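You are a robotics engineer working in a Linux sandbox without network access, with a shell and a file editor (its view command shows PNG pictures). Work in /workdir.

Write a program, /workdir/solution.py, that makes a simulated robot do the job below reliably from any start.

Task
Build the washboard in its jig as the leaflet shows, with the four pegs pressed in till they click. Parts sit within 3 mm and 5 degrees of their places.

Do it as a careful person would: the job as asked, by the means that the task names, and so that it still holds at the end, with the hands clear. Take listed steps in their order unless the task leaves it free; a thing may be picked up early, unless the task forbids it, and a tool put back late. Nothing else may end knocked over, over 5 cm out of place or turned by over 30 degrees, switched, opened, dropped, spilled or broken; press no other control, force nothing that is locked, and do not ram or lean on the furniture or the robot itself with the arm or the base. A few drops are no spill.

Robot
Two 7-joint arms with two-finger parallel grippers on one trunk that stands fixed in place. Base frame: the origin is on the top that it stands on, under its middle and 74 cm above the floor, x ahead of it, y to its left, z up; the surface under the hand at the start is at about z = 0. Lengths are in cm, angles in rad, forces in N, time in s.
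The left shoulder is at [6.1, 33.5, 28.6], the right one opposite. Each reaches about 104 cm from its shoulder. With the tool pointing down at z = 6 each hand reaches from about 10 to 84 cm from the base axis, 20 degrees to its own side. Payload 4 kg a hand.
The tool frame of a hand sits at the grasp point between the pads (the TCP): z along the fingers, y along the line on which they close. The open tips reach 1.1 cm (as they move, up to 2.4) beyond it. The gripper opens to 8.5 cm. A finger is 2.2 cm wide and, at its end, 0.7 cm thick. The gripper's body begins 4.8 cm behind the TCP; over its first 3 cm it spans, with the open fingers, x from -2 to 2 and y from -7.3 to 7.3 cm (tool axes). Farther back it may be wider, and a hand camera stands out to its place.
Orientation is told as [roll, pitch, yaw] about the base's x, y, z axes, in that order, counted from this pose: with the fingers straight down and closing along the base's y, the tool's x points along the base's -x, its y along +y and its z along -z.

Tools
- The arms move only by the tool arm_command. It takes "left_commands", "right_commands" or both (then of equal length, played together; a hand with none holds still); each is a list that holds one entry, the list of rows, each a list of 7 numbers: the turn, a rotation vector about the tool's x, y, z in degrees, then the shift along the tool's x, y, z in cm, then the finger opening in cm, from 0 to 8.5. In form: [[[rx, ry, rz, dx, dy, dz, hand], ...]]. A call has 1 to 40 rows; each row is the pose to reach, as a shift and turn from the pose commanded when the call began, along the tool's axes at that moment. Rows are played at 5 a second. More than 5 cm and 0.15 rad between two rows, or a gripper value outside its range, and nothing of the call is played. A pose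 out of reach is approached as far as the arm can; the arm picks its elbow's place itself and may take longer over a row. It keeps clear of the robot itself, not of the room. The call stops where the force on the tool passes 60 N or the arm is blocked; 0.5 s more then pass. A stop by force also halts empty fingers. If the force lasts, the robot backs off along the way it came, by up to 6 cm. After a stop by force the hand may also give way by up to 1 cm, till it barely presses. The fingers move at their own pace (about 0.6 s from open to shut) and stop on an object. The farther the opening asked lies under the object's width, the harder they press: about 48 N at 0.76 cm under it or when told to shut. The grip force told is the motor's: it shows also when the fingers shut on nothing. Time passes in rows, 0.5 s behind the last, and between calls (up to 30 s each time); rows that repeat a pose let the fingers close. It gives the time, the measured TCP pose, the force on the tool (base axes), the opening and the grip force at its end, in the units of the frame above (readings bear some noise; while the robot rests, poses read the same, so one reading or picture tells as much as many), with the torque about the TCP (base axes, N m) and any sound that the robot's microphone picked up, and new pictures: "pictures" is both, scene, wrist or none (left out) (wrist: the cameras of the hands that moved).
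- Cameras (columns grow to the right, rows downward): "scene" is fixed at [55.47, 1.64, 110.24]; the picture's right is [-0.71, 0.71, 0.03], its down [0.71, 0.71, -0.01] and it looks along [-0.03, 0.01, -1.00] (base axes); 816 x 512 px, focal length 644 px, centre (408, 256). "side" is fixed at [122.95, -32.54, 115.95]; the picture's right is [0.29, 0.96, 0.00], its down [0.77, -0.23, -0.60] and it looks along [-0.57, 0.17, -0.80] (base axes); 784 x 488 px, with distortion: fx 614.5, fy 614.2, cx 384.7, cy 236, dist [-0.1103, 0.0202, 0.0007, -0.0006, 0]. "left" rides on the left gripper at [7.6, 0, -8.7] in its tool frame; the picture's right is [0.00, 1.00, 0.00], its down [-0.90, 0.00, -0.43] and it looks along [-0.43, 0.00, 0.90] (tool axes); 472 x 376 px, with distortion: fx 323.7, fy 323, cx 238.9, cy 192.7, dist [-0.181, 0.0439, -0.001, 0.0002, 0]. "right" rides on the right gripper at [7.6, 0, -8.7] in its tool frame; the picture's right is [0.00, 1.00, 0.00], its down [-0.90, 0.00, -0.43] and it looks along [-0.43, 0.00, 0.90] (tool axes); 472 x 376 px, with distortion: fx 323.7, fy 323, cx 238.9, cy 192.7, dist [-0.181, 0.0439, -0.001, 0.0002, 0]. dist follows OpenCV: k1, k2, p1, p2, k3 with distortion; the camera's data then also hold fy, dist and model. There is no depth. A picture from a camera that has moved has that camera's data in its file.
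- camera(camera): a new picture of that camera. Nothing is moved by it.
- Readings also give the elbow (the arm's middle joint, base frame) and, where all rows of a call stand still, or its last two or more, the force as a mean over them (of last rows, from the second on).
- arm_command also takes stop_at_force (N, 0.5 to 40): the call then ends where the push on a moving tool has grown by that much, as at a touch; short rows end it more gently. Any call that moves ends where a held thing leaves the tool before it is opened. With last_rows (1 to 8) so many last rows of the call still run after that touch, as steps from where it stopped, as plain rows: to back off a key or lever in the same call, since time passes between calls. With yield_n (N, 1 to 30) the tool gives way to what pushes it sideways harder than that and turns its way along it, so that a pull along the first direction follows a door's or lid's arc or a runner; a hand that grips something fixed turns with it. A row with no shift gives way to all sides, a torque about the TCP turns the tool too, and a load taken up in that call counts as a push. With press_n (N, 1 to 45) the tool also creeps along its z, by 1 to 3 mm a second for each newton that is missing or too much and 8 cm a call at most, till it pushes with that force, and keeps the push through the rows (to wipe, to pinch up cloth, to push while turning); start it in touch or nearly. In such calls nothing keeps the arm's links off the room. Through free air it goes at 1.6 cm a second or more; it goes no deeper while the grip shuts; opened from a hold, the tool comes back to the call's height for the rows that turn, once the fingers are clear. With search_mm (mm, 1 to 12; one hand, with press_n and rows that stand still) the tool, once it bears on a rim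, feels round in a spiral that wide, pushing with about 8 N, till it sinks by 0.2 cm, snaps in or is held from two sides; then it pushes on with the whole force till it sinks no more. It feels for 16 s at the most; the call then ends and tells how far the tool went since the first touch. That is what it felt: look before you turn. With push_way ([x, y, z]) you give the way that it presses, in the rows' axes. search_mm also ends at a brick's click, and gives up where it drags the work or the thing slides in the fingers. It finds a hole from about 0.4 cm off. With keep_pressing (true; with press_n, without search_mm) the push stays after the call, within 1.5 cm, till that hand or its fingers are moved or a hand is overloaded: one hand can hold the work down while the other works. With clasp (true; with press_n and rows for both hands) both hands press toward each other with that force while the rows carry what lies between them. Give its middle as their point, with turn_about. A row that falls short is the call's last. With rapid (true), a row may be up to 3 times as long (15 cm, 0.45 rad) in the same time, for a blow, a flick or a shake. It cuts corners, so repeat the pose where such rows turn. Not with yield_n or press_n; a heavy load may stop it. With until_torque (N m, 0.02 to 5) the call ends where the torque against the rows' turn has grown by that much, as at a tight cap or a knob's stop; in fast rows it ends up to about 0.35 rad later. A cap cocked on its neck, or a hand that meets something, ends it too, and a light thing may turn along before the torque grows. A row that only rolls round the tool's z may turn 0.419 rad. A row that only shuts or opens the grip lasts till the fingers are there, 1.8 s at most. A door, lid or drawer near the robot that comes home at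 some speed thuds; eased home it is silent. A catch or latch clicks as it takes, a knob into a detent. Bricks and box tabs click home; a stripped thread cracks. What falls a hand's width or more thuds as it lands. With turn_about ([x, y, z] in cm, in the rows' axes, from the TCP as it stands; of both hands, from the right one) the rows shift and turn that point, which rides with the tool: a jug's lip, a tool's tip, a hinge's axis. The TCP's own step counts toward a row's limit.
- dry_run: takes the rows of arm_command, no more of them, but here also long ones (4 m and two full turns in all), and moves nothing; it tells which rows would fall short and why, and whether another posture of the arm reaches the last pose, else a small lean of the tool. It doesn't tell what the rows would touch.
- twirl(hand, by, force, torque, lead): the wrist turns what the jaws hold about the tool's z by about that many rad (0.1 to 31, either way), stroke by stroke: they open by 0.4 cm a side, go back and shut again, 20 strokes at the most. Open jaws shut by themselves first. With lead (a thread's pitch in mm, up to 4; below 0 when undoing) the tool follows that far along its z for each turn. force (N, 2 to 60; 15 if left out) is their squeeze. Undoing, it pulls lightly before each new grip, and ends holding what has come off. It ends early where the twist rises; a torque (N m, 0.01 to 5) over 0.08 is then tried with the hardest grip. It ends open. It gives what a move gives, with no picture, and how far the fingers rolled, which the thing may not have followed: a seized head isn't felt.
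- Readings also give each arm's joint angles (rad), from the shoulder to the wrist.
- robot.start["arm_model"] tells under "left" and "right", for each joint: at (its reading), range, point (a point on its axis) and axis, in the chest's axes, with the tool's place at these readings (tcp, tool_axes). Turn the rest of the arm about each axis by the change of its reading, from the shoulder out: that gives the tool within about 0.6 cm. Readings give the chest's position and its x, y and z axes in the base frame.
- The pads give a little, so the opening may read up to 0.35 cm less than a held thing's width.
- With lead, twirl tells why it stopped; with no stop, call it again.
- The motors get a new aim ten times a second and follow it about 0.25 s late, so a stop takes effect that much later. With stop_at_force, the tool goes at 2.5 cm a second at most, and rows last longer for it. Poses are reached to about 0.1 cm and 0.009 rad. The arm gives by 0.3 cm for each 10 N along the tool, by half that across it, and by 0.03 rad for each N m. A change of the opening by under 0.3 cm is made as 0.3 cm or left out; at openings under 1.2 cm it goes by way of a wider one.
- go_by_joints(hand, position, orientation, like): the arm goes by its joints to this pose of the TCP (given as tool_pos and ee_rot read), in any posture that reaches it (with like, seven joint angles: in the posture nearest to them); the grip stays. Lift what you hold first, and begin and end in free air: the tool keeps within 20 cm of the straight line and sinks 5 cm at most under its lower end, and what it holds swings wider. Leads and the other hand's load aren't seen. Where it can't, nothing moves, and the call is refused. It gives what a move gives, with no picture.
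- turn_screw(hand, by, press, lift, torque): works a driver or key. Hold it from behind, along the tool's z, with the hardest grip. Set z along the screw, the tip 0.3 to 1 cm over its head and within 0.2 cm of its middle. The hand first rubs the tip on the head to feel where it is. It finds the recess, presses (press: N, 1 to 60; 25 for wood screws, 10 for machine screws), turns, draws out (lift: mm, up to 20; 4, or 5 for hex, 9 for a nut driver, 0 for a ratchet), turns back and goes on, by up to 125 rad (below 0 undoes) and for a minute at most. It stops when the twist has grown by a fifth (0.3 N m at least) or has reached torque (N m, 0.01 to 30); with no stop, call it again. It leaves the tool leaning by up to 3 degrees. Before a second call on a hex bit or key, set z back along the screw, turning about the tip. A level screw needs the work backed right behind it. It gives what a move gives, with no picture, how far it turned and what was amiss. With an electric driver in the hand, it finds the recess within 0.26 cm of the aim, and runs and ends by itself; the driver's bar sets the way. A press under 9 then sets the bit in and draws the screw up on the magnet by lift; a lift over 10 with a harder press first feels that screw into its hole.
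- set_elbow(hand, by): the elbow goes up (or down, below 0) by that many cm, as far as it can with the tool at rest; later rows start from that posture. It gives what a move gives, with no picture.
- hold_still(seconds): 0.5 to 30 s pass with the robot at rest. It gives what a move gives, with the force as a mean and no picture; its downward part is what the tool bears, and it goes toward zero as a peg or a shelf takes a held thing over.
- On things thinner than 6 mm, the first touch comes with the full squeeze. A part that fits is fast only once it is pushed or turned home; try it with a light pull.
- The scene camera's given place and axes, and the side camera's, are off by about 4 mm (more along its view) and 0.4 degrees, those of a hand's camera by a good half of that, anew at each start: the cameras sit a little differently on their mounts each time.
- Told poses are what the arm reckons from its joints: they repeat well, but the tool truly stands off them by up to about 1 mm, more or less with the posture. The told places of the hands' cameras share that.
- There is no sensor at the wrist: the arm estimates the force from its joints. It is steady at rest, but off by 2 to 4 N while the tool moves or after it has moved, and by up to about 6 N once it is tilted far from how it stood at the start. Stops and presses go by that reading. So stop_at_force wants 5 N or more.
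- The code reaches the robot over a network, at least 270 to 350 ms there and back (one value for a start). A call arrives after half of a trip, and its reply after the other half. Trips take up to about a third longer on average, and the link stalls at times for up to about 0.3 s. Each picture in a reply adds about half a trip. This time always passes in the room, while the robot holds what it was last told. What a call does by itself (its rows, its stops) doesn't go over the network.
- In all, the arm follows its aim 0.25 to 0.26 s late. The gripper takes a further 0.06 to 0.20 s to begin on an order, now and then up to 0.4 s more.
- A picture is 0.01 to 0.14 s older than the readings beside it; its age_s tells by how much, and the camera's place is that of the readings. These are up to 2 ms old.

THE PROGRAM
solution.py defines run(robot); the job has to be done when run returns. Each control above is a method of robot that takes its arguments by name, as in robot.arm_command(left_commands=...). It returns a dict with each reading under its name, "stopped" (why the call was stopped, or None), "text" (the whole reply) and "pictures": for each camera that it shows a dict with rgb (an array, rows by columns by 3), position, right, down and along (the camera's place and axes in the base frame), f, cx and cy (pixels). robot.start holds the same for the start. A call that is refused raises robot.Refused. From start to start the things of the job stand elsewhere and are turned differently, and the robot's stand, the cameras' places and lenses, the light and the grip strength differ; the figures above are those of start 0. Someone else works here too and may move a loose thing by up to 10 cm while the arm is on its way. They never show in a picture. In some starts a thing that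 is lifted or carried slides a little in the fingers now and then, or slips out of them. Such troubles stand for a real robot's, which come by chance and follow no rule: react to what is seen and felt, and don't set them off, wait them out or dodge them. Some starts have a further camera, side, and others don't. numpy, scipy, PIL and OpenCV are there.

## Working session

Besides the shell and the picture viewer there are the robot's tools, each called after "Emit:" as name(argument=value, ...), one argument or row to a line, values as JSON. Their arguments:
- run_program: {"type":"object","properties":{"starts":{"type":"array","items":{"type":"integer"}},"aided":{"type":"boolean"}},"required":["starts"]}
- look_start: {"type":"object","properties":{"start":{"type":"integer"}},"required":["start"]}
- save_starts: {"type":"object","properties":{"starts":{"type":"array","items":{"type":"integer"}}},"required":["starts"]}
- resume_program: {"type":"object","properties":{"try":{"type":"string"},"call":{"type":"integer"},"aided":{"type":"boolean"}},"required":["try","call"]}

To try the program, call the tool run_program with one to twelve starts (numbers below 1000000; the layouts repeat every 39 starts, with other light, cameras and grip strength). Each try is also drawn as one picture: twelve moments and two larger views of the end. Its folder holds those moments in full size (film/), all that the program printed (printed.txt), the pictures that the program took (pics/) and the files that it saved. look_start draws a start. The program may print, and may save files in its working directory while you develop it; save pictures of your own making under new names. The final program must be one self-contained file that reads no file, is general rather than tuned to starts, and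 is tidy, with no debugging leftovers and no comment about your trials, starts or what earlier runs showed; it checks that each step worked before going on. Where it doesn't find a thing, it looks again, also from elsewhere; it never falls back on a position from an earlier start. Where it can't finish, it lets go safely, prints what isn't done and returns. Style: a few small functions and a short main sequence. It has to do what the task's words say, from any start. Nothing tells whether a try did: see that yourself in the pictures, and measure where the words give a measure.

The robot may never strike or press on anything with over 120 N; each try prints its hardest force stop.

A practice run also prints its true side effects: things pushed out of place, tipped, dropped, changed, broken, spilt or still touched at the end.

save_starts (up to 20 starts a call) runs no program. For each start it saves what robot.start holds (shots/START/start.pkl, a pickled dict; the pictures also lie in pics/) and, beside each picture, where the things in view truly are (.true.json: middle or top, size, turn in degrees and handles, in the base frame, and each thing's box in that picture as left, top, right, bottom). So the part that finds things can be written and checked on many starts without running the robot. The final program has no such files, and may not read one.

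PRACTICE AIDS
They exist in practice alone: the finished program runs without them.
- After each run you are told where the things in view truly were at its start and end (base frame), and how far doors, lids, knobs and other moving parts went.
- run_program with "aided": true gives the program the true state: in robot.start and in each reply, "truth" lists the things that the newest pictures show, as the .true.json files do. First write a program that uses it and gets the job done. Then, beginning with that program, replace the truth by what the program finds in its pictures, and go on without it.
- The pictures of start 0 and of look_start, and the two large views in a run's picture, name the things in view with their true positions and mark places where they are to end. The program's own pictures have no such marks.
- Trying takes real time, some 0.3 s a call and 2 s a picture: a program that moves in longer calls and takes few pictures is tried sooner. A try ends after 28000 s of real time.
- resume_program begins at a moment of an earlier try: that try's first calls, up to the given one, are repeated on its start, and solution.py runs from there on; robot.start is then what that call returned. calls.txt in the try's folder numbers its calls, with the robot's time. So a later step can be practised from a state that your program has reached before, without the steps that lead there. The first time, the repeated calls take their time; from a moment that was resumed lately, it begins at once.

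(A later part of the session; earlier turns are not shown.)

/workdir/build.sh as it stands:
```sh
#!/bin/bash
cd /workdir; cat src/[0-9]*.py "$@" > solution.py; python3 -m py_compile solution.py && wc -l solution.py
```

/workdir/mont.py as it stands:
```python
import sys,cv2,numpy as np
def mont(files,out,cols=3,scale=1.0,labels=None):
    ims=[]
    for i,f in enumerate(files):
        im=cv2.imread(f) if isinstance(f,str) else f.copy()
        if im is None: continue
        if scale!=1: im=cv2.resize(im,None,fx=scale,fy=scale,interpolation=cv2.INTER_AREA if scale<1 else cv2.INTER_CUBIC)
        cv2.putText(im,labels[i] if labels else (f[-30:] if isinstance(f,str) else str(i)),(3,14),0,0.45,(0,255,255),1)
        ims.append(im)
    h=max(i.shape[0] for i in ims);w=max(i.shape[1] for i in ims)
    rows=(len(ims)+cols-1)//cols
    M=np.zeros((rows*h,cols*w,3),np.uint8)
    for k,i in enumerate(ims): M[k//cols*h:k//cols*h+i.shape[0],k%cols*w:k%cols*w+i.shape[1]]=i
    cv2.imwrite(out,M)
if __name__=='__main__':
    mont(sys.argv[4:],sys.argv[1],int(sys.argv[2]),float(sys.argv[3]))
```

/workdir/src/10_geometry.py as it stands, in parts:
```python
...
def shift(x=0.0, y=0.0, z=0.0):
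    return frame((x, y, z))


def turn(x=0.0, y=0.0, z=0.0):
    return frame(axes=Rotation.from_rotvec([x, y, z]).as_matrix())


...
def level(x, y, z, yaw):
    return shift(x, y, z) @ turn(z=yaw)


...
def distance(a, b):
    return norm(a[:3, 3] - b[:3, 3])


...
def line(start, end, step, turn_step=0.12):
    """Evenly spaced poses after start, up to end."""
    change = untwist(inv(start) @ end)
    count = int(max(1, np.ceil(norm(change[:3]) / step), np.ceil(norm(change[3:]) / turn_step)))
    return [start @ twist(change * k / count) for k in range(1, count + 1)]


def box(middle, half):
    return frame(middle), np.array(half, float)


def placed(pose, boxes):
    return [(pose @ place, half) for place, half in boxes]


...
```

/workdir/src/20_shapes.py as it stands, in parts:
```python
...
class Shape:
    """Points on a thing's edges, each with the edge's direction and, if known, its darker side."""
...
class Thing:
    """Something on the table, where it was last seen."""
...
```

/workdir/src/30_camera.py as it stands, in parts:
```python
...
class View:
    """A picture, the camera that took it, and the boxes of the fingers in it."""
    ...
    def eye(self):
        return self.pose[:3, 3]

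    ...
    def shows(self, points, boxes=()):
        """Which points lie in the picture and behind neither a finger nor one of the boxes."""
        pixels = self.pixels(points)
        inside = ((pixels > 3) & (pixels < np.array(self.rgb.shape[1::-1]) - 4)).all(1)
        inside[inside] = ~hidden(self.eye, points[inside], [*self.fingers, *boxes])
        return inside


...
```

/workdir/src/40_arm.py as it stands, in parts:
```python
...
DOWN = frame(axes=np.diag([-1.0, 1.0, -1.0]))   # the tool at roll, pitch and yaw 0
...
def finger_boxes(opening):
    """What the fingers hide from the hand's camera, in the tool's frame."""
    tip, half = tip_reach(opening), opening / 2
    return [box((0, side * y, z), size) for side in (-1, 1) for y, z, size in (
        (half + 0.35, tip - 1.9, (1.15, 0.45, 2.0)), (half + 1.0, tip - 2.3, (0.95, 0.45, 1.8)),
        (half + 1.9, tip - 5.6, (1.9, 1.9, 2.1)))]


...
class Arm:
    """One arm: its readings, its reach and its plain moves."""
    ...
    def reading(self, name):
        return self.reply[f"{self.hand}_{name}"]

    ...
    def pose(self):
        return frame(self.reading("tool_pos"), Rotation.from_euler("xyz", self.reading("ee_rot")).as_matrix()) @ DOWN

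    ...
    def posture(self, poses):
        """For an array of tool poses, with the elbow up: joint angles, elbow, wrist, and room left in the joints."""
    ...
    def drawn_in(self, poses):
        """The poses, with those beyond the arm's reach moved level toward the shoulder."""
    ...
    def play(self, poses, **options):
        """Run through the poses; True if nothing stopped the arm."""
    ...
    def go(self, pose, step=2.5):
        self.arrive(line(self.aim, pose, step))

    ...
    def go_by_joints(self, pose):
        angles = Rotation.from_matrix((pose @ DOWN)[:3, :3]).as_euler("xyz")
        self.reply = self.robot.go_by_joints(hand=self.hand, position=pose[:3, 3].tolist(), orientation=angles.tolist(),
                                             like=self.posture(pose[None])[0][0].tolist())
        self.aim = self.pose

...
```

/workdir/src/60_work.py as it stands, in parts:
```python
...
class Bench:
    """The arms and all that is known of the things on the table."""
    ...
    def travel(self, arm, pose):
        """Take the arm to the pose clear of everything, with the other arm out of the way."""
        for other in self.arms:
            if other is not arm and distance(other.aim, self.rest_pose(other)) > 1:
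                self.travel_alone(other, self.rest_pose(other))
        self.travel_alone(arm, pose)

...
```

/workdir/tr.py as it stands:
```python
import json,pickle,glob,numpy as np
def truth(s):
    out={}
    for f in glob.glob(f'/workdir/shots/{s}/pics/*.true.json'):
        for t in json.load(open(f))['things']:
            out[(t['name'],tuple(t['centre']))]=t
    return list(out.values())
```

View /workdir/v/b.png

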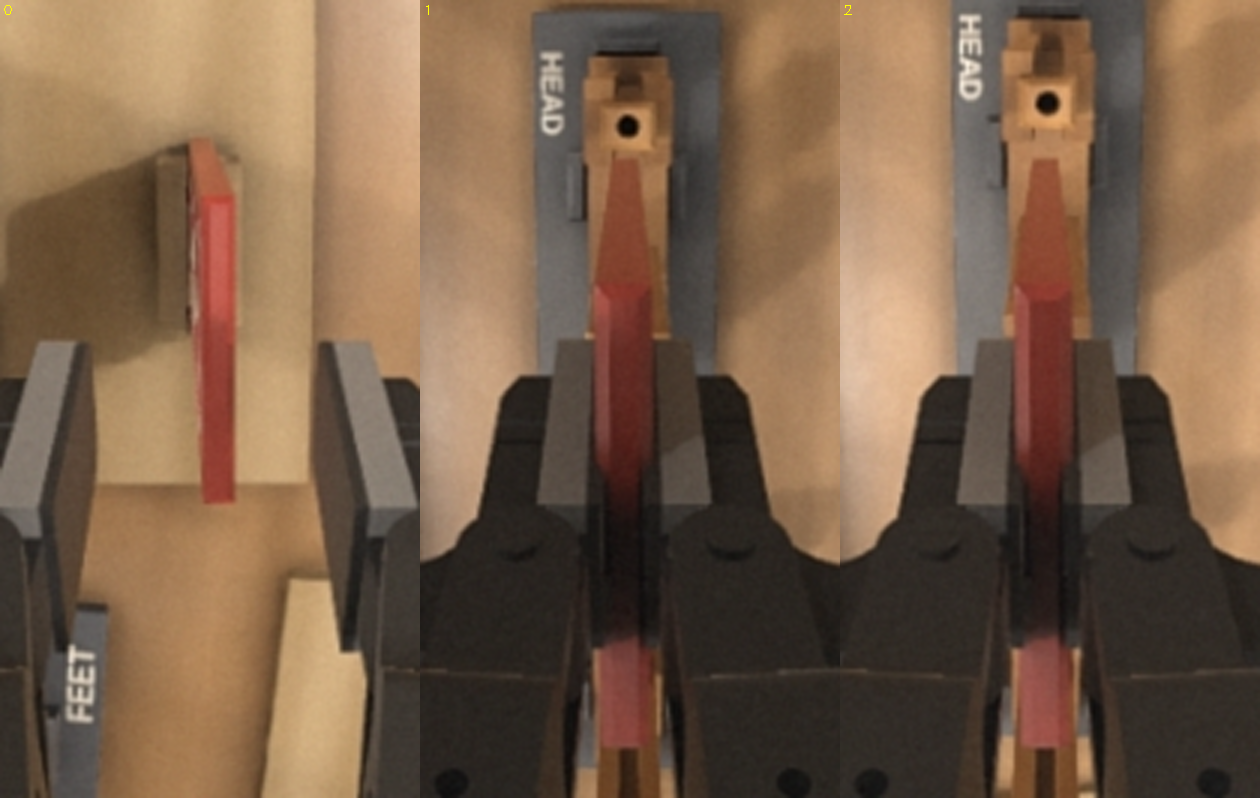

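View /workdir/v/a.png

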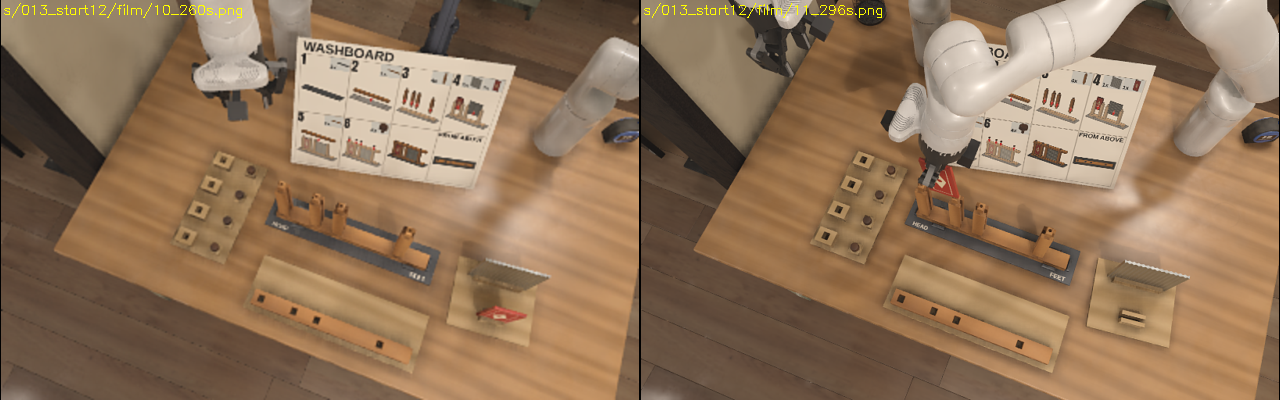

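```bash
cd /workdir && python3 - <<'EOF'
from tr import truth
import numpy as np
T=truth(13)
for t in T:
    if t['name'] in('peg','head board','washboard leaflet','rail board'): print({k:v for k,v in t.items() if k not in('box',)})
print(set(t['name'] for s in range(39) for t in truth(s)))
for s in range(39):
    T=truth(s);rb=[t for t in T if t['name']=='rail board'][0];a=np.radians(rb['yaw']);R=np.array([[np.cos(a),np.sin(a)],[-np.sin(a),np.cos(a)]])
    out=[]
    for t in T:
        if t['name']=='peg' and abs(t['centre'][2]-2.2)>.05 or t['name']=='peg' and t.get('tilt',0)>5:
            p=R@(np.array(t['centre'][:2])-rb['centre'][:2]);out.append('(%.1f,%.1f,%.1f y%d t%d)'%(*p,t['centre'][2],(t['yaw']-rb['yaw']+180)%360-180,t.get('tilt',0)))
    print(s,rb['centre'][:2],rb['yaw'],sum(t['name']=='peg' for t in T),' '.join(out))
EOF
```

```text
{'name': 'head board', 'centre': [52.2, 29.0, 7.3], 'size': [5.9, 0.6, 12.9], 'yaw': 90.0, 'tilt': 2, 'foot_top_z': [0.8, 13.8]}
{'name': 'peg', 'centre': [58.8, -27.2, 1.8], 'size': [1.9, 1.9, 2.4], 'yaw': 18.0, 'tilt': 90, 'foot_top_z': [0.8, 2.7]}
{'name': 'peg', 'centre': [53.5, -24.1, 1.2], 'size': [1.9, 1.9, 2.4], 'yaw': 106.0, 'tilt': 180, 'foot_top_z': [0.0, 2.4]}
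{'name': 'peg', 'centre': [45.9, -25.0, 1.0], 'size': [1.9, 1.9, 2.4], 'yaw': -27.0, 'tilt': 90, 'foot_top_z': [0.0, 1.9]}
{'name': 'peg', 'centre': [39.9, -29.4, 2.2], 'size': [1.9, 1.9, 2.4], 'yaw': 90.0, 'tilt': 0, 'foot_top_z': [1.0, 3.4]}
{'name': 'rail board', 'centre': [49.5, -33.0, 1.5], 'size': [13.0, 24.0, 2.9], 'yaw': 90.0, 'tilt': 0, 'foot_top_z': [0.0, 2.9]}
{'name': 'washboard leaflet', 'centre': [19.4, -3.4, 13.3], 'size': [42.0, 19.3, 26.5], 'yaw': 85.0, 'tilt': 0, 'foot_top_z': [0.0, 26.5]}
{'head board', 'washboard leg', 'panel board', 'washboard jig', 'rail board', 'pen pot', 'peg', 'leg board', 'washboard leaflet', 'washboard rail', 'ribbed panel'}
0 [65.4, -23.7] 135.0 4 (0.4,-6.8,1.8 y73 t90) (-8.2,2.7,1.0 y-135 t90)
1 [49.5, -33.0] 90.0 4 (8.7,13.1,1.0 y-45 t90)
2 [49.5, -33.0] 90.0 4 (1.4,-10.5,1.7 y140 t90) (9.5,12.2,1.0 y-117 t90)
3 [44.5, -28.0] 90.0 4 (0.7,-7.9,1.8 y97 t90) (-8.0,-4.0,1.0 y27 t90) (8.1,12.7,1.0 y-91 t90)
4 [49.5, -33.0] 90.0 4 (-7.1,-3.9,1.0 y153 t96) (-0.8,13.8,1.0 y91 t90)
5 [65.4, -23.7] 135.0 4 (8.3,-4.4,1.2 y30 t180) (3.7,13.6,1.0 y158 t90)
6 [49.5, -33.0] 90.0 4 
7 [49.6, -34.3] 88.0 4 (4.0,-7.4,1.8 y155 t90) (-4.4,-13.5,1.0 y110 t90) (10.1,13.5,1.0 y-178 t90)
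8 [65.8, -24.1] 135.0 4 (4.5,-6.5,1.8 y-90 t90) (8.9,-12.4,0.9 y-14 t90) (5.6,1.5,1.8 y12 t90)
9 [65.4, -23.7] 135.0 4 (7.8,-11.6,1.0 y-118 t90) (-8.6,9.6,1.0 y71 t90)
10 [44.5, -28.0] 90.0 4 (-12.8,-13.5,1.0 y26 t90) (-8.1,-0.9,1.0 y148 t90)
11 [49.5, -33.0] 90.0 4 (3.4,-7.2,1.8 y92 t90) (-11.0,-7.4,1.0 y-50 t90) (3.7,14.1,1.0 y-55 t90)
12 [49.5, -33.0] 90.0 4 
13 [49.5, -33.0] 90.0 4 (5.8,-9.3,1.8 y-72 t90) (8.9,-4.0,1.2 y16 t180) (8.0,3.6,1.0 y-117 t90)
14 [65.4, -23.7] 135.0 4 (7.6,-6.2,1.0 y-85 t90) (-8.6,7.2,1.0 y51 t90)
15 [49.5, -33.0] 90.0 4 (1.4,-11.3,1.7 y-172 t90) (-6.9,-3.0,1.0 y137 t97) (-2.1,14.1,1.0 y-139 t90)
16 [49.5, -33.0] 90.0 4 (7.9,-2.4,0.9 y-62 t90) (9.6,12.0,1.0 y143 t90)
17 [49.5, -33.0] 90.0 4 (1.2,-11.5,1.8 y15 t90) (7.6,-4.6,1.2 y11 t117) (-8.1,4.8,1.0 y-14 t90)
18 [49.5, -33.0] 90.0 4 (0.4,-4.2,1.8 y142 t90) (-7.2,-10.7,1.0 y-135 t96) (-9.2,3.2,1.2 y-159 t180)
19 [49.4, -32.3] 92.0 4 (1.3,-2.8,1.8 y-144 t90) (-3.7,13.2,1.0 y28 t90)
20 [49.2, -32.2] 93.0 4 (1.7,-8.0,1.8 y113 t90) (2.5,-13.3,1.0 y-15 t90) (-8.9,5.5,1.0 y-17 t90)
21 [49.5, -33.0] 90.0 4 (1.1,-9.2,1.8 y60 t90) (5.5,-7.5,1.8 y-71 t90) (-7.9,8.8,1.0 y-96 t90)
22 [49.5, -33.0] 90.0 4 (6.1,-6.1,1.8 y-94 t90) (8.3,-1.2,0.9 y-26 t90)
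23 [44.5, -28.0] 90.0 4 (3.6,-6.0,1.8 y-69 t90) (3.7,-13.3,1.0 y-95 t90) (-6.9,-0.6,1.7 y-82 t90)
24 [49.5, -33.0] 90.0 4 (2.0,-5.7,1.8 y-58 t90) (5.1,-13.3,1.0 y-109 t90) (-8.7,2.8,1.0 y39 t90)Traceback (most recent call last):
  File "<stdin>", line 8, in <module>
IndexError: list index out of range
```

```bash
cd /workdir && cat > offline.py <<'EOF'
"""dev helpers: the program's code in a namespace + fake robot from saved starts"""
import sys,pickle,numpy as np,cv2,glob,os,time
exec(''.join(open(f).read() for f in sorted(glob.glob('/workdir/src/[0-9]*.py'))))
from tr import truth
from mont import mont
np.set_printoptions(precision=2,suppress=True,linewidth=200)
class Fake:
    Refused=Exception
    def __init__(s,n): s.start=pickle.load(open(f'/workdir/shots/{n%39}/start.pkl','rb'))
NAMES={'washboard jig':'jig','washboard leg':'leg','washboard rail':'rail','washboard leaflet':'leaflet'}
def true_poses(s):
    out=[]
    for t in truth(s%39):
        k=NAMES.get(t['name'],t['name']);c=list(t['centre'])
        if k in('jig','leaflet','rail board','leg board','panel board','pen pot'): c[2]=0
        out.append((k,level(*c,np.radians(t['yaw'])),t))
    return out
def bgr(im): return np.clip(im,0,255).astype(np.uint8)[:,:,::-1].copy()
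EOF
python3 - <<'EOF'
from offline import *
def survey_poses(arm,S):
    side=np.sign(arm.shoulder[1])
    return [level(x,side*y,z,side*np.radians(yaw))@DOWN@turn(y=t) for x,y,z,yaw,t in S]
S=[(40,36,40,-90,0),(58,28,38,180,-0.35),(56,8,38,180,-0.2),(42,4,40,80,0),(30,14,40,180,0)]
arms=[Arm(Fake(0),h) for h in('left','right')]
V=[]
for a in arms:
    for p in survey_poses(a,S):
        q,_,_,room=a.posture(p[None]);cam=p@a.camera
        print(a.hand,cam[:3,3],cam[:3,2],q[0],room,distance(a.drawn_in(p[None])[0],p))
        pic=dict(a.robot.start['pictures'][a.hand],position=cam[:3,3],right=cam[:3,0],down=cam[:3,1],along=cam[:3,2])
        V.append(View(pic,np.eye(4),p,placed(p,finger_boxes(8.5))))
for z in (1,17.8):
    print('z',z)
    for x in range(85,0,-5):
        print('%3d'%x,' '.join(str(sum(v.shows(np.array([[x,y,z]],float))[0] for v in V)) for y in range(55,-60,-5)))
import collections
ext=collections.defaultdict(list)
for s in range(39):
    for k,p,t in true_poses(s): ext[k].append(p[:2,3])
for k,v in ext.items(): print(k,len(v),np.min(v,0),np.max(v,0))
EOF
```

```text
left [40.05 43.5  48.74] [-0.   -0.43 -0.9 ] [-0.07  0.06  0.    1.5   0.    1.58 -1.5 ] [0.39] 0.0
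left [68.04 27.95 43.63] [-0.71  0.   -0.7 ] [ 0.09  1.02  0.    0.   -0.05  2.47 -0.12] [-0.5] 8.152705780106677
left [65.09  7.95 45.07] [-0.6  0.  -0.8] [ 0.43  0.93  0.    0.17 -0.1   2.23 -0.48] [-0.26] 8.542793927139376
left [40.65 -3.38 48.74] [ 0.08  0.42 -0.9 ] [0.69 0.37 0.   1.1  0.   1.67 1.06] [0.3] 0.0
left [37.5  13.95 48.74] [-0.43  0.   -0.9 ] [ 0.69 -0.01 -0.    1.58  0.    1.58 -0.69] [0.39] 0.0
right [ 39.99 -43.48  48.67] [-0.    0.43 -0.9 ] [-0.08  0.05 -0.    1.51 -0.    1.58 -1.49] [0.39] 0.0
right [ 68.   -28.01  43.58] [-0.71 -0.   -0.7 ] [ 0.09  0.97 -0.    0.12 -0.04  2.4  -0.11] [-0.43] 7.90891028196578
right [65.05 -8.01 45.01] [-0.6 -0.  -0.8] [ 0.43  0.9  -0.    0.23 -0.1   2.2  -0.48] [-0.23] 8.289279498925932
right [40.71  3.37 48.67] [ 0.08 -0.42 -0.9 ] [ 0.69  0.36 -0.    1.11 -0.    1.67  1.06] [0.3] 0.0
right [ 37.48 -14.01  48.67] [-0.43 -0.   -0.9 ] [ 0.69 -0.02  0.    1.58 -0.    1.58 -0.69] [0.39] 0.0
z 1
 85 0 0 0 0 0 1 1 1 1 2 1 0 1 1 1 1 1 1 0 0 0 0 0
 80 1 0 0 0 0 0 1 2 2 2 2 1 2 2 2 2 2 0 0 0 0 0 1
 75 1 1 1 1 1 1 1 2 2 2 3 2 3 3 2 2 1 1 1 1 2 1 1
 70 1 2 2 2 1 1 2 3 3 3 2 2 2 3 3 3 2 1 1 2 2 2 1
 65 1 2 2 2 2 2 3 3 3 3 2 2 2 3 3 3 3 2 2 2 2 2 1
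 60 1 1 2 3 3 3 4 5 5 5 5 6 6 6 5 5 4 3 3 2 2 1 1
 55 2 2 3 4 4 4 6 6 6 7 8 8 7 7 6 6 6 4 4 4 3 2 2
 50 2 2 3 4 4 4 6 6 6 7 8 8 8 7 6 6 6 4 4 4 3 2 2
 45 2 2 4 4 4 5 6 7 6 6 8 8 8 6 6 6 6 4 4 4 4 2 2
 40 2 2 5 5 5 6 7 8 8 9 10 10 10 9 8 8 7 6 5 5 5 2 2
 35 2 4 5 5 6 6 7 8 9 9 10 10 10 9 8 8 7 6 5 5 5 2 2
 30 2 4 5 5 6 6 7 8 9 9 10 10 10 9 9 8 7 6 6 5 5 4 2
 25 3 3 4 5 5 6 8 9 9 9 10 10 10 9 9 8 7 6 5 4 4 3 2
 20 3 3 4 5 4 6 8 8 8 9 10 10 10 9 8 9 8 5 4 5 4 3 2
 15 3 4 5 4 5 6 8 8 8 8 8 8 8 8 8 8 7 6 5 4 4 4 3
 10 2 4 5 5 5 6 8 8 7 8 8 6 8 8 7 8 8 5 5 5 5 4 2
  5 1 2 4 4 3 7 7 7 7 5 6 4 6 6 8 7 7 7 3 4 3 2 1
z 17.8
 85 0 0 0 0 0 0 0 0 0 0 0 0 0 0 0 0 0 0 0 0 0 0 0
 80 0 0 0 0 0 0 0 0 0 0 0 0 0 0 0 0 0 0 0 0 0 0 0
 75 0 0 0 0 0 0 0 0 1 0 0 0 0 0 0 0 0 0 0 0 0 0 0
 70 0 0 0 0 0 0 0 0 1 1 0 0 0 1 1 1 0 0 0 0 0 0 0
 65 0 0 0 0 1 1 1 1 1 1 1 2 1 1 1 1 1 1 2 0 0 0 0
 60 0 0 2 3 3 3 4 2 2 5 4 6 4 5 2 2 4 3 3 3 2 0 0
 55 0 1 2 3 3 4 4 3 3 6 5 6 5 6 3 3 4 4 3 3 2 0 0
 50 0 1 2 3 3 4 4 4 5 5 6 6 6 5 5 4 4 4 3 3 2 1 0
 45 1 1 2 3 4 4 4 4 5 5 6 6 6 5 5 4 4 4 3 3 2 1 0
 40 1 1 2 3 5 5 5 6 6 6 8 10 8 6 6 6 5 5 5 3 2 1 1
 35 1 1 2 4 5 5 4 6 6 5 9 10 8 5 6 6 4 5 5 3 3 1 1
 30 1 0 2 4 4 3 4 5 5 5 8 10 8 5 5 5 4 3 5 4 2 0 1
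 25 0 0 1 3 3 3 3 4 4 6 7 10 8 6 4 4 3 3 3 2 1 0 0
 20 0 0 2 3 3 3 5 4 4 6 6 8 5 5 4 4 5 3 3 3 2 0 0
 15 0 0 1 2 3 2 4 4 4 5 3 2 3 5 4 4 5 2 2 2 1 0 0
 10 0 1 1 1 1 2 3 4 5 5 3 2 3 4 4 3 3 2 1 2 2 0 0
  5 0 1 1 1 1 2 3 3 4 4 4 4 4 4 4 3 3 2 1 1 1 1 0
jig 39 [40. -5.] [47.8  2. ]
leg 78 [45.8 -7.8] [67.4 18.7]
rail 156 [ 34.9 -37.7] [ 74.9 -19.2]
head board 39 [22.9 21.4] [52.8 34.4]
ribbed panel 39 [17.3 15.9] [44.6 34.7]
peg 156 [ 31.3 -44. ] [73.9 -9. ]
leg board 39 [50.8 -4.3] [63.   8.9]
leaflet 35 [ 15.9 -23.9] [29.3  6.1]
rail board 37 [ 44.5 -34.3] [ 65.8 -23.7]
pen pot 5 [ 44.5 -72.8] [ 44.5 -72.8]
panel board 1 [20.5 19.1] [20.5 19.1]
```

```bash
cd /workdir && python3 - <<'EOF'
from offline import *
def survey_poses(arm,S):
    side=np.sign(arm.shoulder[1])
    return [level(x,side*y,z,side*np.radians(yaw))@DOWN@turn(y=t) for x,y,z,yaw,t in S]
arms=[Arm(Fake(0),h) for h in('left','right')]
for S in ([(42,36,40,-90,0),(66,28,36,180,0.45),(62,10,36,180,0.3),(46,8,38,80,0),(30,20,40,180,0)],):
  V=[]
  for a in arms:
    for p in survey_poses(a,S):
        q,_,_,room=a.posture(p[None]);cam=p@a.camera
        if a.hand=='left': print(a.hand,cam[:3,3],cam[:3,2],q[0],room,distance(a.drawn_in(p[None])[0],p))
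        pic=dict(a.robot.start['pictures'][a.hand],position=cam[:3,3],right=cam[:3,0],down=cam[:3,1],along=cam[:3,2])
        V.append(View(pic,np.eye(4),p,placed(p,finger_boxes(8.5))))
  for z in (1,17.8):
    print('z',z)
    for x in range(85,5,-5):
        print('%3d'%x,' '.join(str(min(9,sum(v.shows(np.array([[x,y,z]],float))[0] for v in V))) for y in range(55,-60,-5)))
EOF
```

```text
left [42.05 43.5  48.74] [-0.   -0.43 -0.9 ] [-0.07  0.11  0.    1.45  0.    1.59 -1.5 ] [0.38] 0.0
left [68.96 27.95 47.13] [ 0.  0. -1.] [ 0.12  0.38  0.    1.31  0.06  1.   -0.14] [0.65] 0.0
left [66.59  9.95 46.56] [-0.14  0.   -0.99] [ 0.47  0.52  0.    1.04  0.14  1.32 -0.48] [0.65] 0.0
left [44.65  0.62 46.74] [ 0.08  0.42 -0.9 ] [0.57 0.39 0.   1.14 0.   1.62 1.18] [0.35] 0.0
left [37.5  19.95 48.74] [-0.43  0.   -0.9 ] [ 0.51 -0.1  -0.    1.65  0.    1.59 -0.51] [0.38] 0.0
z 1
 85 1 1 2 2 2 3 4 4 5 6 5 4 5 4 5 5 3 3 2 2 1 1 1
 80 2 2 2 2 2 3 5 5 5 5 6 5 6 5 5 5 4 3 3 2 1 2 2
 75 2 3 4 3 3 3 5 5 5 6 6 6 6 6 5 5 4 3 3 3 3 3 2
 70 2 3 4 4 4 3 6 6 6 6 6 6 6 6 5 6 5 3 4 4 4 3 2
 65 2 3 4 4 4 4 6 6 6 5 7 6 7 5 6 6 6 4 4 4 4 3 2
 60 2 1 3 4 4 4 6 6 6 5 7 8 7 5 6 6 6 4 4 4 3 1 2
 55 1 1 3 4 4 4 6 6 6 5 6 6 6 5 6 6 6 4 4 4 3 1 1
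 50 1 1 4 4 3 3 6 6 5 4 6 6 6 4 5 6 6 3 3 4 4 1 1
 45 1 1 3 3 3 3 5 5 5 5 5 6 5 5 5 5 5 3 3 3 3 1 1
 40 2 2 3 3 3 3 5 5 6 6 7 8 7 6 5 5 5 3 3 3 3 2 1
 35 2 2 3 3 3 4 5 5 6 7 7 8 7 7 6 5 5 4 3 3 3 2 2
 30 2 1 2 2 2 4 5 5 6 7 7 8 7 7 6 5 5 4 2 2 2 1 2
 25 1 1 2 2 3 3 4 4 5 5 5 6 5 5 5 4 4 3 3 2 2 1 1
 20 1 2 2 3 3 3 4 5 5 4 4 4 4 4 5 4 4 3 3 3 2 1 1
 15 1 2 3 3 3 3 4 5 5 4 3 4 3 4 5 5 4 3 3 3 3 2 1
 10 1 2 3 3 3 3 3 3 3 3 2 2 2 3 3 4 4 3 3 3 3 2 1
z 17.8
 85 0 1 1 1 1 1 1 1 1 1 1 0 1 1 1 1 1 1 1 1 1 1 0
 80 0 1 1 1 1 2 2 1 1 2 1 0 2 2 1 1 1 2 1 1 1 1 0
 75 0 1 1 1 1 2 2 3 3 3 3 2 3 3 2 3 2 2 1 1 1 1 0
 70 0 1 1 2 1 2 3 4 3 4 3 2 3 4 3 4 3 2 1 2 1 1 0
 65 0 1 1 2 3 4 3 3 3 4 3 4 5 4 3 3 3 4 3 2 1 1 0
 60 0 0 1 2 3 4 4 3 2 3 5 6 5 3 2 3 4 4 3 2 1 0 0
 55 0 0 1 3 3 4 3 3 3 4 3 6 4 4 3 4 3 4 3 3 1 0 0
 50 0 0 1 2 2 2 2 3 3 3 3 6 3 3 3 3 2 2 2 2 1 0 0
 45 0 0 1 2 2 2 2 3 3 3 3 6 3 3 3 3 2 2 2 2 1 0 0
 40 0 0 2 3 3 3 3 3 3 3 3 6 3 3 3 3 3 3 3 3 2 0 0
 35 0 0 2 3 2 2 2 3 3 3 3 6 3 3 3 3 2 2 3 3 2 0 0
 30 0 0 2 2 2 2 3 3 3 3 4 6 3 3 3 3 3 2 2 2 1 0 0
 25 0 0 2 2 2 3 3 2 2 2 4 6 4 2 2 2 3 3 2 2 2 0 0
 20 0 0 2 2 2 2 2 2 1 1 2 2 2 1 1 2 2 3 2 2 2 0 0
 15 0 1 1 1 0 2 2 2 1 2 1 2 1 1 1 2 2 1 0 1 1 0 0
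 10 0 0 0 0 0 1 1 1 1 2 1 0 0 1 1 1 1 1 0 0 1 1 0
```

```bash
cd /workdir && cat > dev/collect.py <<'EOF'
import pickle as _pk
SURVEY=[(42,36,40,-90,0),(66,28,36,180,0.45),(62,10,36,180,0.3),(46,8,38,80,0),(30,20,40,180,0)]
CLOSE=True
def run(robot):
    bench=Bench(robot);out=[]
    def look(arm,tag):
        pic=robot.camera(camera=arm.hand)['pictures'][arm.hand];tool=View(pic).told@inv(arm.camera)
        out.append(dict(pic=pic,hand=arm.hand,tool=tool,gap=arm.gap,tag=tag,pose=arm.pose))
    tr=robot.start['truth']; tr=tr['things'] if isinstance(tr,dict) else tr
    for arm in bench.arms:
        arm.play(line(arm.aim,arm.drawn_in((shift(z=38-arm.pose[2,3])@arm.pose)[None])[0],3));print(arm.pose[:3,3])
    def poses(arm):
        side=np.sign(arm.shoulder[1])
        return [level(x,side*y,z,side*np.radians(yaw))@DOWN@turn(y=t) for x,y,z,yaw,t in SURVEY]
    bench.rest_pose=lambda arm:poses(arm)[0]
    for arm in bench.arms:
        arm.go_by_joints(poses(arm)[0]);print(arm.reading('joint angles'),arm.reply['time']);arm.go(poses(arm)[0])
    for t in tr:
        if 'leaflet' in t['name']:
            L=Thing('leg',level(*t['centre'],np.radians(t['yaw'])));L.shape=Shape(box((0,3,0),(21,7,13.3)));bench.things.append(L)
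    jig=[t for t in tr if 'jig' in t['name']]
    for arm in bench.arms:
        for p in poses(arm):
            bench.travel(arm,p);look(arm,'survey')
        if CLOSE and jig:
            c=np.array(jig[0]['centre'][:2])+[9,3];b=np.arctan2(*(c-arm.shoulder[:2])[::-1])
            try:
                for yaw in (1.0,np.pi-.7,np.pi+.7,2*np.pi-1.0)[::int(np.sign(arm.shoulder[1]))]:
                    bench.travel(arm,arm.drawn_in((level(*c,22,b+yaw)@DOWN)[None])[0]);look(arm,'close')
            except Stuck as e: print(e)
        print(arm.reply['time'])
    _pk.dump(out,open('survey.pkl','wb'))
EOF
./build.sh dev/collect.py
```

```text
772 solution.py
```

Emit:
run_program(
  starts=[0,3,5,11,17,23],
  aided=true,
)

```text
start 0: the program ran to its end; ended at 116 s after 46 calls; force stops 0; side effects: none; picture: runs/014_start0/film.png
truly, at the start (base frame, cm): washboard jig middle [41.7, -5.0, 1.0], turned 135.0 degrees; washboard leg middle [53.8, 9.5, 1.8], turned 131.0 degrees; washboard leg middle [48.8, 5.2, 1.8], turned 131.0 degrees; washboard rail middle [74.5, -19.2, 9.4], turned 135.0 degrees; washboard rail middle [69.9, -23.7, 9.4], turned 135.0 degrees; washboard rail middle [65.4, -28.2, 9.4], turned 135.0 degrees; washboard rail middle [60.9, -32.7, 9.4], turned 135.0 degrees; head board middle [23.5, 22.6, 7.3], turned 141.0 degrees; ribbed panel middle [18.3, 16.2, 7.3], turned 141.0 degrees; peg middle [69.9, -18.6, 1.8], turned -152.0 degrees; peg middle [65.1, -18.9, 2.2], turned 135.0 degrees; peg middle [69.3, -31.4, 1.0], turned 0.0 degrees; peg middle [56.1, -27.9, 2.2], turned 135.0 degrees; leg board middle [51.3, 7.3, 0.4], turned 131.0 degrees; washboard leaflet middle [27.7, -22.8, 13.3], turned 131.0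 degrees; rail board middle [65.4, -23.7, 1.5], turned 135.0 degrees
truly, at the end (base frame, cm): washboard jig middle [41.7, -5.0, 1.0], turned 135.0 degrees; washboard leg middle [53.8, 9.5, 1.8], turned 131.0 degrees; washboard leg middle [48.8, 5.2, 1.8], turned 131.0 degrees; washboard rail middle [74.5, -19.2, 9.4], turned 135.0 degrees; washboard rail middle [69.9, -23.7, 9.4], turned 135.0 degrees; washboard rail middle [65.4, -28.2, 9.4], turned 135.0 degrees; washboard rail middle [60.9, -32.7, 9.4], turned 135.0 degrees; head board middle [23.5, 22.6, 7.3], turned 141.0 degrees; ribbed panel middle [18.3, 16.2, 7.3], turned 141.0 degrees; peg middle [69.9, -18.6, 1.8], turned -152.0 degrees; peg middle [65.1, -18.9, 2.2], turned 135.0 degrees; peg middle [69.3, -31.4, 1.0], turned 0.0 degrees; peg middle [56.1, -27.9, 2.2], turned 135.0 degrees; leg board middle [51.3, 7.3, 0.4], turned 131.0 degrees; washboard leaflet middle [27.7, -22.8, 13.3], turned 131.0 degrees; rail board middle [65.4, -23.7, 1.5], turned 135.0 degrees
[52.44  9.33 38.  ]
[ 46.   -36.68  38.02]
[-0.051, 0.112, 0.042, 1.442, -0.003, 1.592, -1.477] 16.0
[0.012, 0.11, 0.112, 1.445, -0.01, 1.59, -1.473] 21.9
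65.6
115.6

start 3: the program ran to its end; ended at 112 s after 45 calls; force stops 0; side effects: none; picture: runs/014_start3/film.png
truly, at the start (base frame, cm): washboard jig middle [41.0, 2.0, 1.0], turned 90.0 degrees; washboard leg middle [60.3, 5.4, 1.8], turned -83.0 degrees; washboard leg middle [52.8, 0.8, 1.8], turned 94.0 degrees; washboard rail middle [54.1, -31.2, 9.4], turned 90.0 degrees; washboard rail middle [47.7, -31.2, 9.4], turned 90.0 degrees; washboard rail middle [41.3, -31.2, 9.4], turned 90.0 degrees; washboard rail middle [34.9, -31.2, 9.4], turned 90.0 degrees; head board middle [47.0, 34.4, 7.3], turned 88.0 degrees; ribbed panel middle [38.8, 34.7, 7.3], turned 88.0 degrees; peg middle [52.4, -27.3, 1.8], turned -173.0 degrees; peg middle [48.5, -36.0, 1.0], turned 117.0 degrees; peg middle [31.8, -19.9, 1.0], turned -1.0 degrees; peg middle [34.9, -24.4, 2.2], turned 90.0 degrees; leg board middle [56.1, 1.0, 0.4], turned 94.0 degrees; rail board middle [44.5, -28.0, 1.5], turned 90.0 degrees; washboard leaflet middle [15.9, -3.7, 13.3], turned 89.0 degrees
truly, at the end (base frame, cm): washboard jig middle [41.0, 2.0, 1.0], turned 90.0 degrees; washboard leg middle [60.3, 5.4, 1.8], turned -83.0 degrees; washboard leg middle [52.8, 0.8, 1.8], turned 94.0 degrees; washboard rail middle [54.1, -31.2, 9.4], turned 90.0 degrees; washboard rail middle [47.7, -31.2, 9.4], turned 90.0 degrees; washboard rail middle [41.3, -31.2, 9.4], turned 90.0 degrees; washboard rail middle [34.9, -31.2, 9.4], turned 90.0 degrees; head board middle [47.0, 34.4, 7.3], turned 88.0 degrees; ribbed panel middle [38.8, 34.7, 7.3], turned 88.0 degrees; peg middle [52.4, -27.3, 1.8], turned -173.0 degrees; peg middle [48.5, -36.0, 1.0],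 turned 117.0 degrees; peg middle [31.8, -19.9, 1.0], turned -1.0 degrees; peg middle [34.9, -24.4, 2.2], turned 90.0 degrees; leg board middle [56.1, 1.0, 0.4], turned 94.0 degrees; washboard leaflet middle [15.9, -3.7, 13.3], turned 89.0 degrees; panel board middle [42.8, 34.5, 1.6], turned 88.0 degrees
[45.14 -1.61 38.04]
[ 40.74 -51.49  38.02]
[-0.044, 0.108, 0.047, 1.445, -0.003, 1.585, -1.482] 14.5
[-0.056, 0.11, 0.037, 1.445, -0.007, 1.587, -1.473] 19.8
62.8
111.5

start 5: the program ran to its end; ended at 117 s after 46 calls; force stops 0; side effects: none; picture: runs/014_start5/film.png
truly, at the start (base frame, cm): washboard jig middle [41.7, -5.0, 1.0], turned 135.0 degrees; washboard leg middle [57.7, 7.3, 1.8], turned 132.0 degrees; washboard leg middle [52.8, 2.9, 1.8], turned 132.0 degrees; washboard rail middle [74.5, -19.2, 9.4], turned 135.0 degrees; washboard rail middle [69.9, -23.7, 9.4], turned 135.0 degrees; washboard rail middle [65.4, -28.2, 9.4], turned 135.0 degrees; washboard rail middle [60.9, -32.7, 9.4], turned 135.0 degrees; head board middle [23.5, 22.1, 7.3], turned 135.0 degrees; ribbed panel middle [17.7, 16.3, 7.3], turned 135.0 degrees; peg middle [69.6, -14.4, 2.2], turned 135.0 degrees; peg middle [62.6, -14.7, 1.2], turned 165.0 degrees; peg middle [53.1, -30.7, 1.0], turned -67.0 degrees; peg middle [56.1, -27.9, 2.2], turned 135.0 degrees; leg board middle [55.3, 5.1, 0.4], turned 132.0 degrees; pen pot middle [44.5, -72.8, 4.9], turned 155.0 degrees; rail board middle [65.4, -23.7, 1.5], turned 135.0 degrees
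truly, at the end (base frame, cm): washboard jig middle [41.7, -5.0, 1.0], turned 135.0 degrees; washboard leg middle [57.7, 7.3, 1.8], turned 132.0 degrees; washboard leg middle [52.8, 2.9, 1.8], turned 132.0 degrees; washboard rail middle [74.5, -19.2, 9.4], turned 135.0 degrees; washboard rail middle [69.9, -23.7, 9.4], turned 135.0 degrees; washboard rail middle [65.4, -28.2, 9.4], turned 135.0 degrees; washboard rail middle [60.9, -32.7, 9.4], turned 135.0 degrees; head board middle [23.5, 22.1, 7.3], turned 135.0 degrees; ribbed panel middle [17.7, 16.3, 7.3], turned 135.0 degrees; peg middle [69.6, -14.4, 2.2], turned 135.0 degrees; peg middle [62.6, -14.7, 1.2], turned 165.0 degrees; peg middle [53.1, -30.7, 1.0], turned -67.0 degrees; peg middle [56.1, -27.9, 2.2], turned 135.0 degrees; leg board middle [55.3, 5.1, 0.4], turned 132.0 degrees; rail board middle [65.4, -23.7, 1.5], turned 135.0 degrees; washboard leaflet middle [22.0, -18.6, 13.3], turned 150.0 degrees
[45.18  8.55 38.06]
[ 51.99 -46.51  38.05]
[-0.024, 0.108, 0.07, 1.443, -0.007, 1.588, -1.477] 15.6
[0.007, 0.106, 0.112, 1.449, -0.014, 1.585, -1.468] 21.0
64.5
116.0

start 11: the program ran to its end; ended at 114 s after 46 calls; force stops 0; side effects: none; picture: runs/014_start11/film.png
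truly, at the start (base frame, cm): washboard jig middle [45.1, -4.6, 1.0], turned -101.0 degrees; washboard leg middle [65.8, -3.3, 1.8], turned 85.0 degrees; washboard leg middle [59.2, -2.8, 1.8], turned 85.0 degrees; washboard rail middle [59.1, -36.2, 9.4], turned 90.0 degrees; washboard rail middle [52.7, -36.2, 9.4], turned 90.0 degrees; washboard rail middle [46.3, -36.2, 9.4], turned 90.0 degrees; washboard rail middle [39.9, -36.2, 9.4], turned 90.0 degrees; head board middle [52.3, 29.0, 7.3], turned 96.0 degrees; ribbed panel middle [44.1, 28.1, 7.3], turned 96.0 degrees; peg middle [56.7, -29.6, 1.8], turned -178.0 degrees; peg middle [56.9, -44.0, 1.0], turned 40.0 degrees; peg middle [35.4, -29.3, 1.0], turned 35.0 degrees; peg middle [39.9, -29.4, 2.2], turned 90.0 degrees; rail board middle [49.5, -33.0, 1.5], turned 90.0 degrees; washboard leaflet middle [20.7, -2.6, 13.3], turned 98.0 degrees; leg board middle [62.5, -3.0, 0.4], turned 85.0 degrees
truly, at the end (base frame, cm): washboard jig middle [45.1, -4.6, 1.0], turned -101.0 degrees; washboard leg middle [65.8, -3.3, 1.8], turned 85.0 degrees; washboard leg middle [59.2, -2.8, 1.8], turned 85.0 degrees; washboard rail middle [59.1, -36.2, 9.4], turned 90.0 degrees; washboard rail middle [52.7, -36.2, 9.4], turned 90.0 degrees; washboard rail middle [46.3, -36.2, 9.4], turned 90.0 degrees; washboard rail middle [39.9, -36.2, 9.4], turned 90.0 degrees; head board middle [52.3, 29.0, 7.3], turned 96.0 degrees; ribbed panel middle [44.1, 28.1, 7.3], turned 96.0 degrees; peg middle [56.7, -29.6, 1.8], turned -178.0 degrees; peg middle [56.9, -44.0, 1.0], turned 40.0 degrees; peg middle [35.4, -29.3, 1.0], turned 35.0 degrees; peg middle [39.9, -29.4, 2.2], turned 90.0 degrees; leg board middle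 [62.5, -3.0, 0.4], turned 85.0 degrees; washboard leaflet middle [20.7, -2.6, 13.3], turned 98.0 degrees; panel board middle [48.1, 28.6, 1.6], turned 96.0 degrees
[44.37 -2.59 37.99]
[ 47.16 -46.97  38.1 ]
[-0.016, 0.106, 0.08, 1.447, -0.007, 1.585, -1.473] 14.6
[-0.035, 0.108, 0.061, 1.445, -0.009, 1.587, -1.477] 20.0
63.5
113.2

start 17: the program ran to its end; ended at 113 s after 46 calls; force stops 0; side effects: none; picture: runs/014_start17/film.png
truly, at the start (base frame, cm): washboard jig middle [46.0, -3.0, 1.0], turned 90.0 degrees; washboard leg middle [65.3, -4.2, 1.8], turned 87.0 degrees; washboard leg middle [58.7, -3.8, 1.8], turned 87.0 degrees; washboard rail middle [59.1, -36.2, 9.4], turned 90.0 degrees; washboard rail middle [52.7, -36.2, 9.4], turned 90.0 degrees; washboard rail middle [46.3, -36.2, 9.4], turned 90.0 degrees; washboard rail middle [39.9, -36.2, 9.4], turned 90.0 degrees; head board middle [52.2, 29.0, 7.3], turned 90.0 degrees; ribbed panel middle [44.0, 29.0, 7.3], turned 90.0 degrees; peg middle [61.0, -31.8, 1.8], turned 105.0 degrees; peg middle [54.1, -25.4, 1.2], turned 101.0 degrees; peg middle [44.7, -41.1, 1.0], turned 76.0 degrees; peg middle [39.9, -29.4, 2.2], turned 90.0 degrees; leg board middle [62.0, -4.0, 0.4], turned 87.0 degrees; washboard leaflet middle [22.0, 3.4, 13.3], turned 89.0 degrees; rail board middle [49.5, -33.0, 1.5], turned 90.0 degrees
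truly, at the end (base frame, cm): washboard jig middle [46.0, -3.0, 1.0], turned 90.0 degrees; washboard leg middle [65.3, -4.2, 1.8], turned 87.0 degrees; washboard leg middle [58.7, -3.8, 1.8], turned 87.0 degrees; washboard rail middle [59.1, -36.2, 9.4], turned 90.0 degrees; washboard rail middle [52.7, -36.2, 9.4], turned 90.0 degrees; washboard rail middle [46.3, -36.2, 9.4], turned 90.0 degrees; washboard rail middle [39.9, -36.2, 9.4], turned 90.0 degrees; head board middle [52.2, 29.0, 7.3], turned 90.0 degrees; ribbed panel middle [44.0, 29.0, 7.3], turned 90.0 degrees; peg middle [61.0, -31.8, 1.8], turned 105.0 degrees; peg middle [54.1, -25.4, 1.2], turned 101.0 degrees; peg middle [44.7, -41.1, 1.0], turned 76.0 degrees; peg middle [39.9, -29.4, 2.2], turned 90.0 degrees; leg board middle [62.0, -4.0, 0.4], turned 87.0 degrees; washboard leaflet middle [22.0, 3.4, 13.3], turned 89.0 degrees; panel board middle [48.0, 29.0, 1.6], turned 90.0 degrees
[50.13  5.23 37.99]
[ 47.15 -53.66  38.02]
[0.007, 0.11, 0.106, 1.443, -0.009, 1.59, -1.471] 15.8
[-0.009, 0.11, 0.093, 1.443, -0.012, 1.588, -1.47] 21.5
63.7
112.2

start 23: the program ran to its end; ended at 111 s after 45 calls; force stops 0; side effects: none; picture: runs/014_start23/film.png
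truly, at the start (base frame, cm): washboard jig middle [41.0, 2.0, 1.0], turned 90.0 degrees; washboard leg middle [60.2, -0.3, 1.8], turned 93.0 degrees; washboard leg middle [54.6, -0.9, 1.8], turned -90.0 degrees; washboard rail middle [54.1, -31.2, 9.4], turned 90.0 degrees; washboard rail middle [47.7, -31.2, 9.4], turned 90.0 degrees; washboard rail middle [41.3, -31.2, 9.4], turned 90.0 degrees; washboard rail middle [34.9, -31.2, 9.4], turned 90.0 degrees; head board middle [47.4, 33.5, 7.3], turned 82.0 degrees; ribbed panel middle [39.3, 34.5, 7.3], turned 82.0 degrees; peg middle [50.5, -24.4, 1.8], turned 21.0 degrees; peg middle [57.8, -24.3, 1.0], turned -5.0 degrees; peg middle [45.1, -34.9, 1.7], turned 8.0 degrees; peg middle [34.9, -24.4, 2.2], turned 90.0 degrees; rail board middle [44.5, -28.0, 1.5], turned 90.0 degrees; leg board middle [56.9, -0.5, 0.4], turned 93.0 degrees; washboard leaflet middle [16.0, 5.2, 13.3], turned 89.0 degrees
truly, at the end (base frame, cm): washboard jig middle [41.0, 2.0, 1.0], turned 90.0 degrees; washboard leg middle [60.2, -0.3, 1.8], turned 93.0 degrees; washboard leg middle [54.6, -0.9, 1.8], turned -90.0 degrees; washboard rail middle [54.1, -31.2, 9.4], turned 90.0 degrees; washboard rail middle [47.7, -31.2, 9.4], turned 90.0 degrees; washboard rail middle [41.3, -31.2, 9.4], turned 90.0 degrees; washboard rail middle [34.9, -31.2, 9.4], turned 90.0 degrees; head board middle [47.4, 33.5, 7.3], turned 82.0 degrees; ribbed panel middle [39.3, 34.5, 7.3], turned 82.0 degrees; peg middle [50.5, -24.4, 1.8], turned 21.0 degrees; peg middle [57.8, -24.3, 1.0], turned -5.0 degrees; peg middle [45.1, -34.9, 1.7], turned 8.0 degrees; peg middle [34.9, -24.4, 2.2], turned 90.0 degrees; leg board middle [56.9, -0.5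, 0.4], turned 93.0 degrees; washboard leaflet middle [16.0, 5.2, 13.3], turned 89.0 degrees; panel board middle [43.2, 34.0, 1.6], turned 82.0 degrees
[45.81  3.61 37.97]
[ 41.42 -47.06  38.09]
[0.005, 0.108, 0.108, 1.447, -0.012, 1.585, -1.466] 14.9
[-0.03, 0.11, 0.065, 1.443, -0.007, 1.588, -1.471] 20.2
62.8
110.3
```

```bash
cd /workdir; cat >> offline.py <<'EOF'
def survey_views(d,tag='survey',mounts=None):
    V=[]
    for r in pickle.load(open(d+'/survey.pkl','rb')):
        if tag in (None,r['tag']):
            v=View(r['pic'],mounts[r['hand']] if mounts else np.eye(4),r['tool'],placed(r['tool'],finger_boxes(r['gap'])));v.hand=r['hand'];v.pic=r['pic'];V.append(v)
    return V
EOF
python3 - <<'EOF'
from offline import *
V=survey_views('runs/014_start5');W=survey_views('runs/014_start17')
mont([bgr(v.pic['rgb']) for v in V+W[5:7]],'v/a.png',4,1)
EOF
```

```text
(no output)
```

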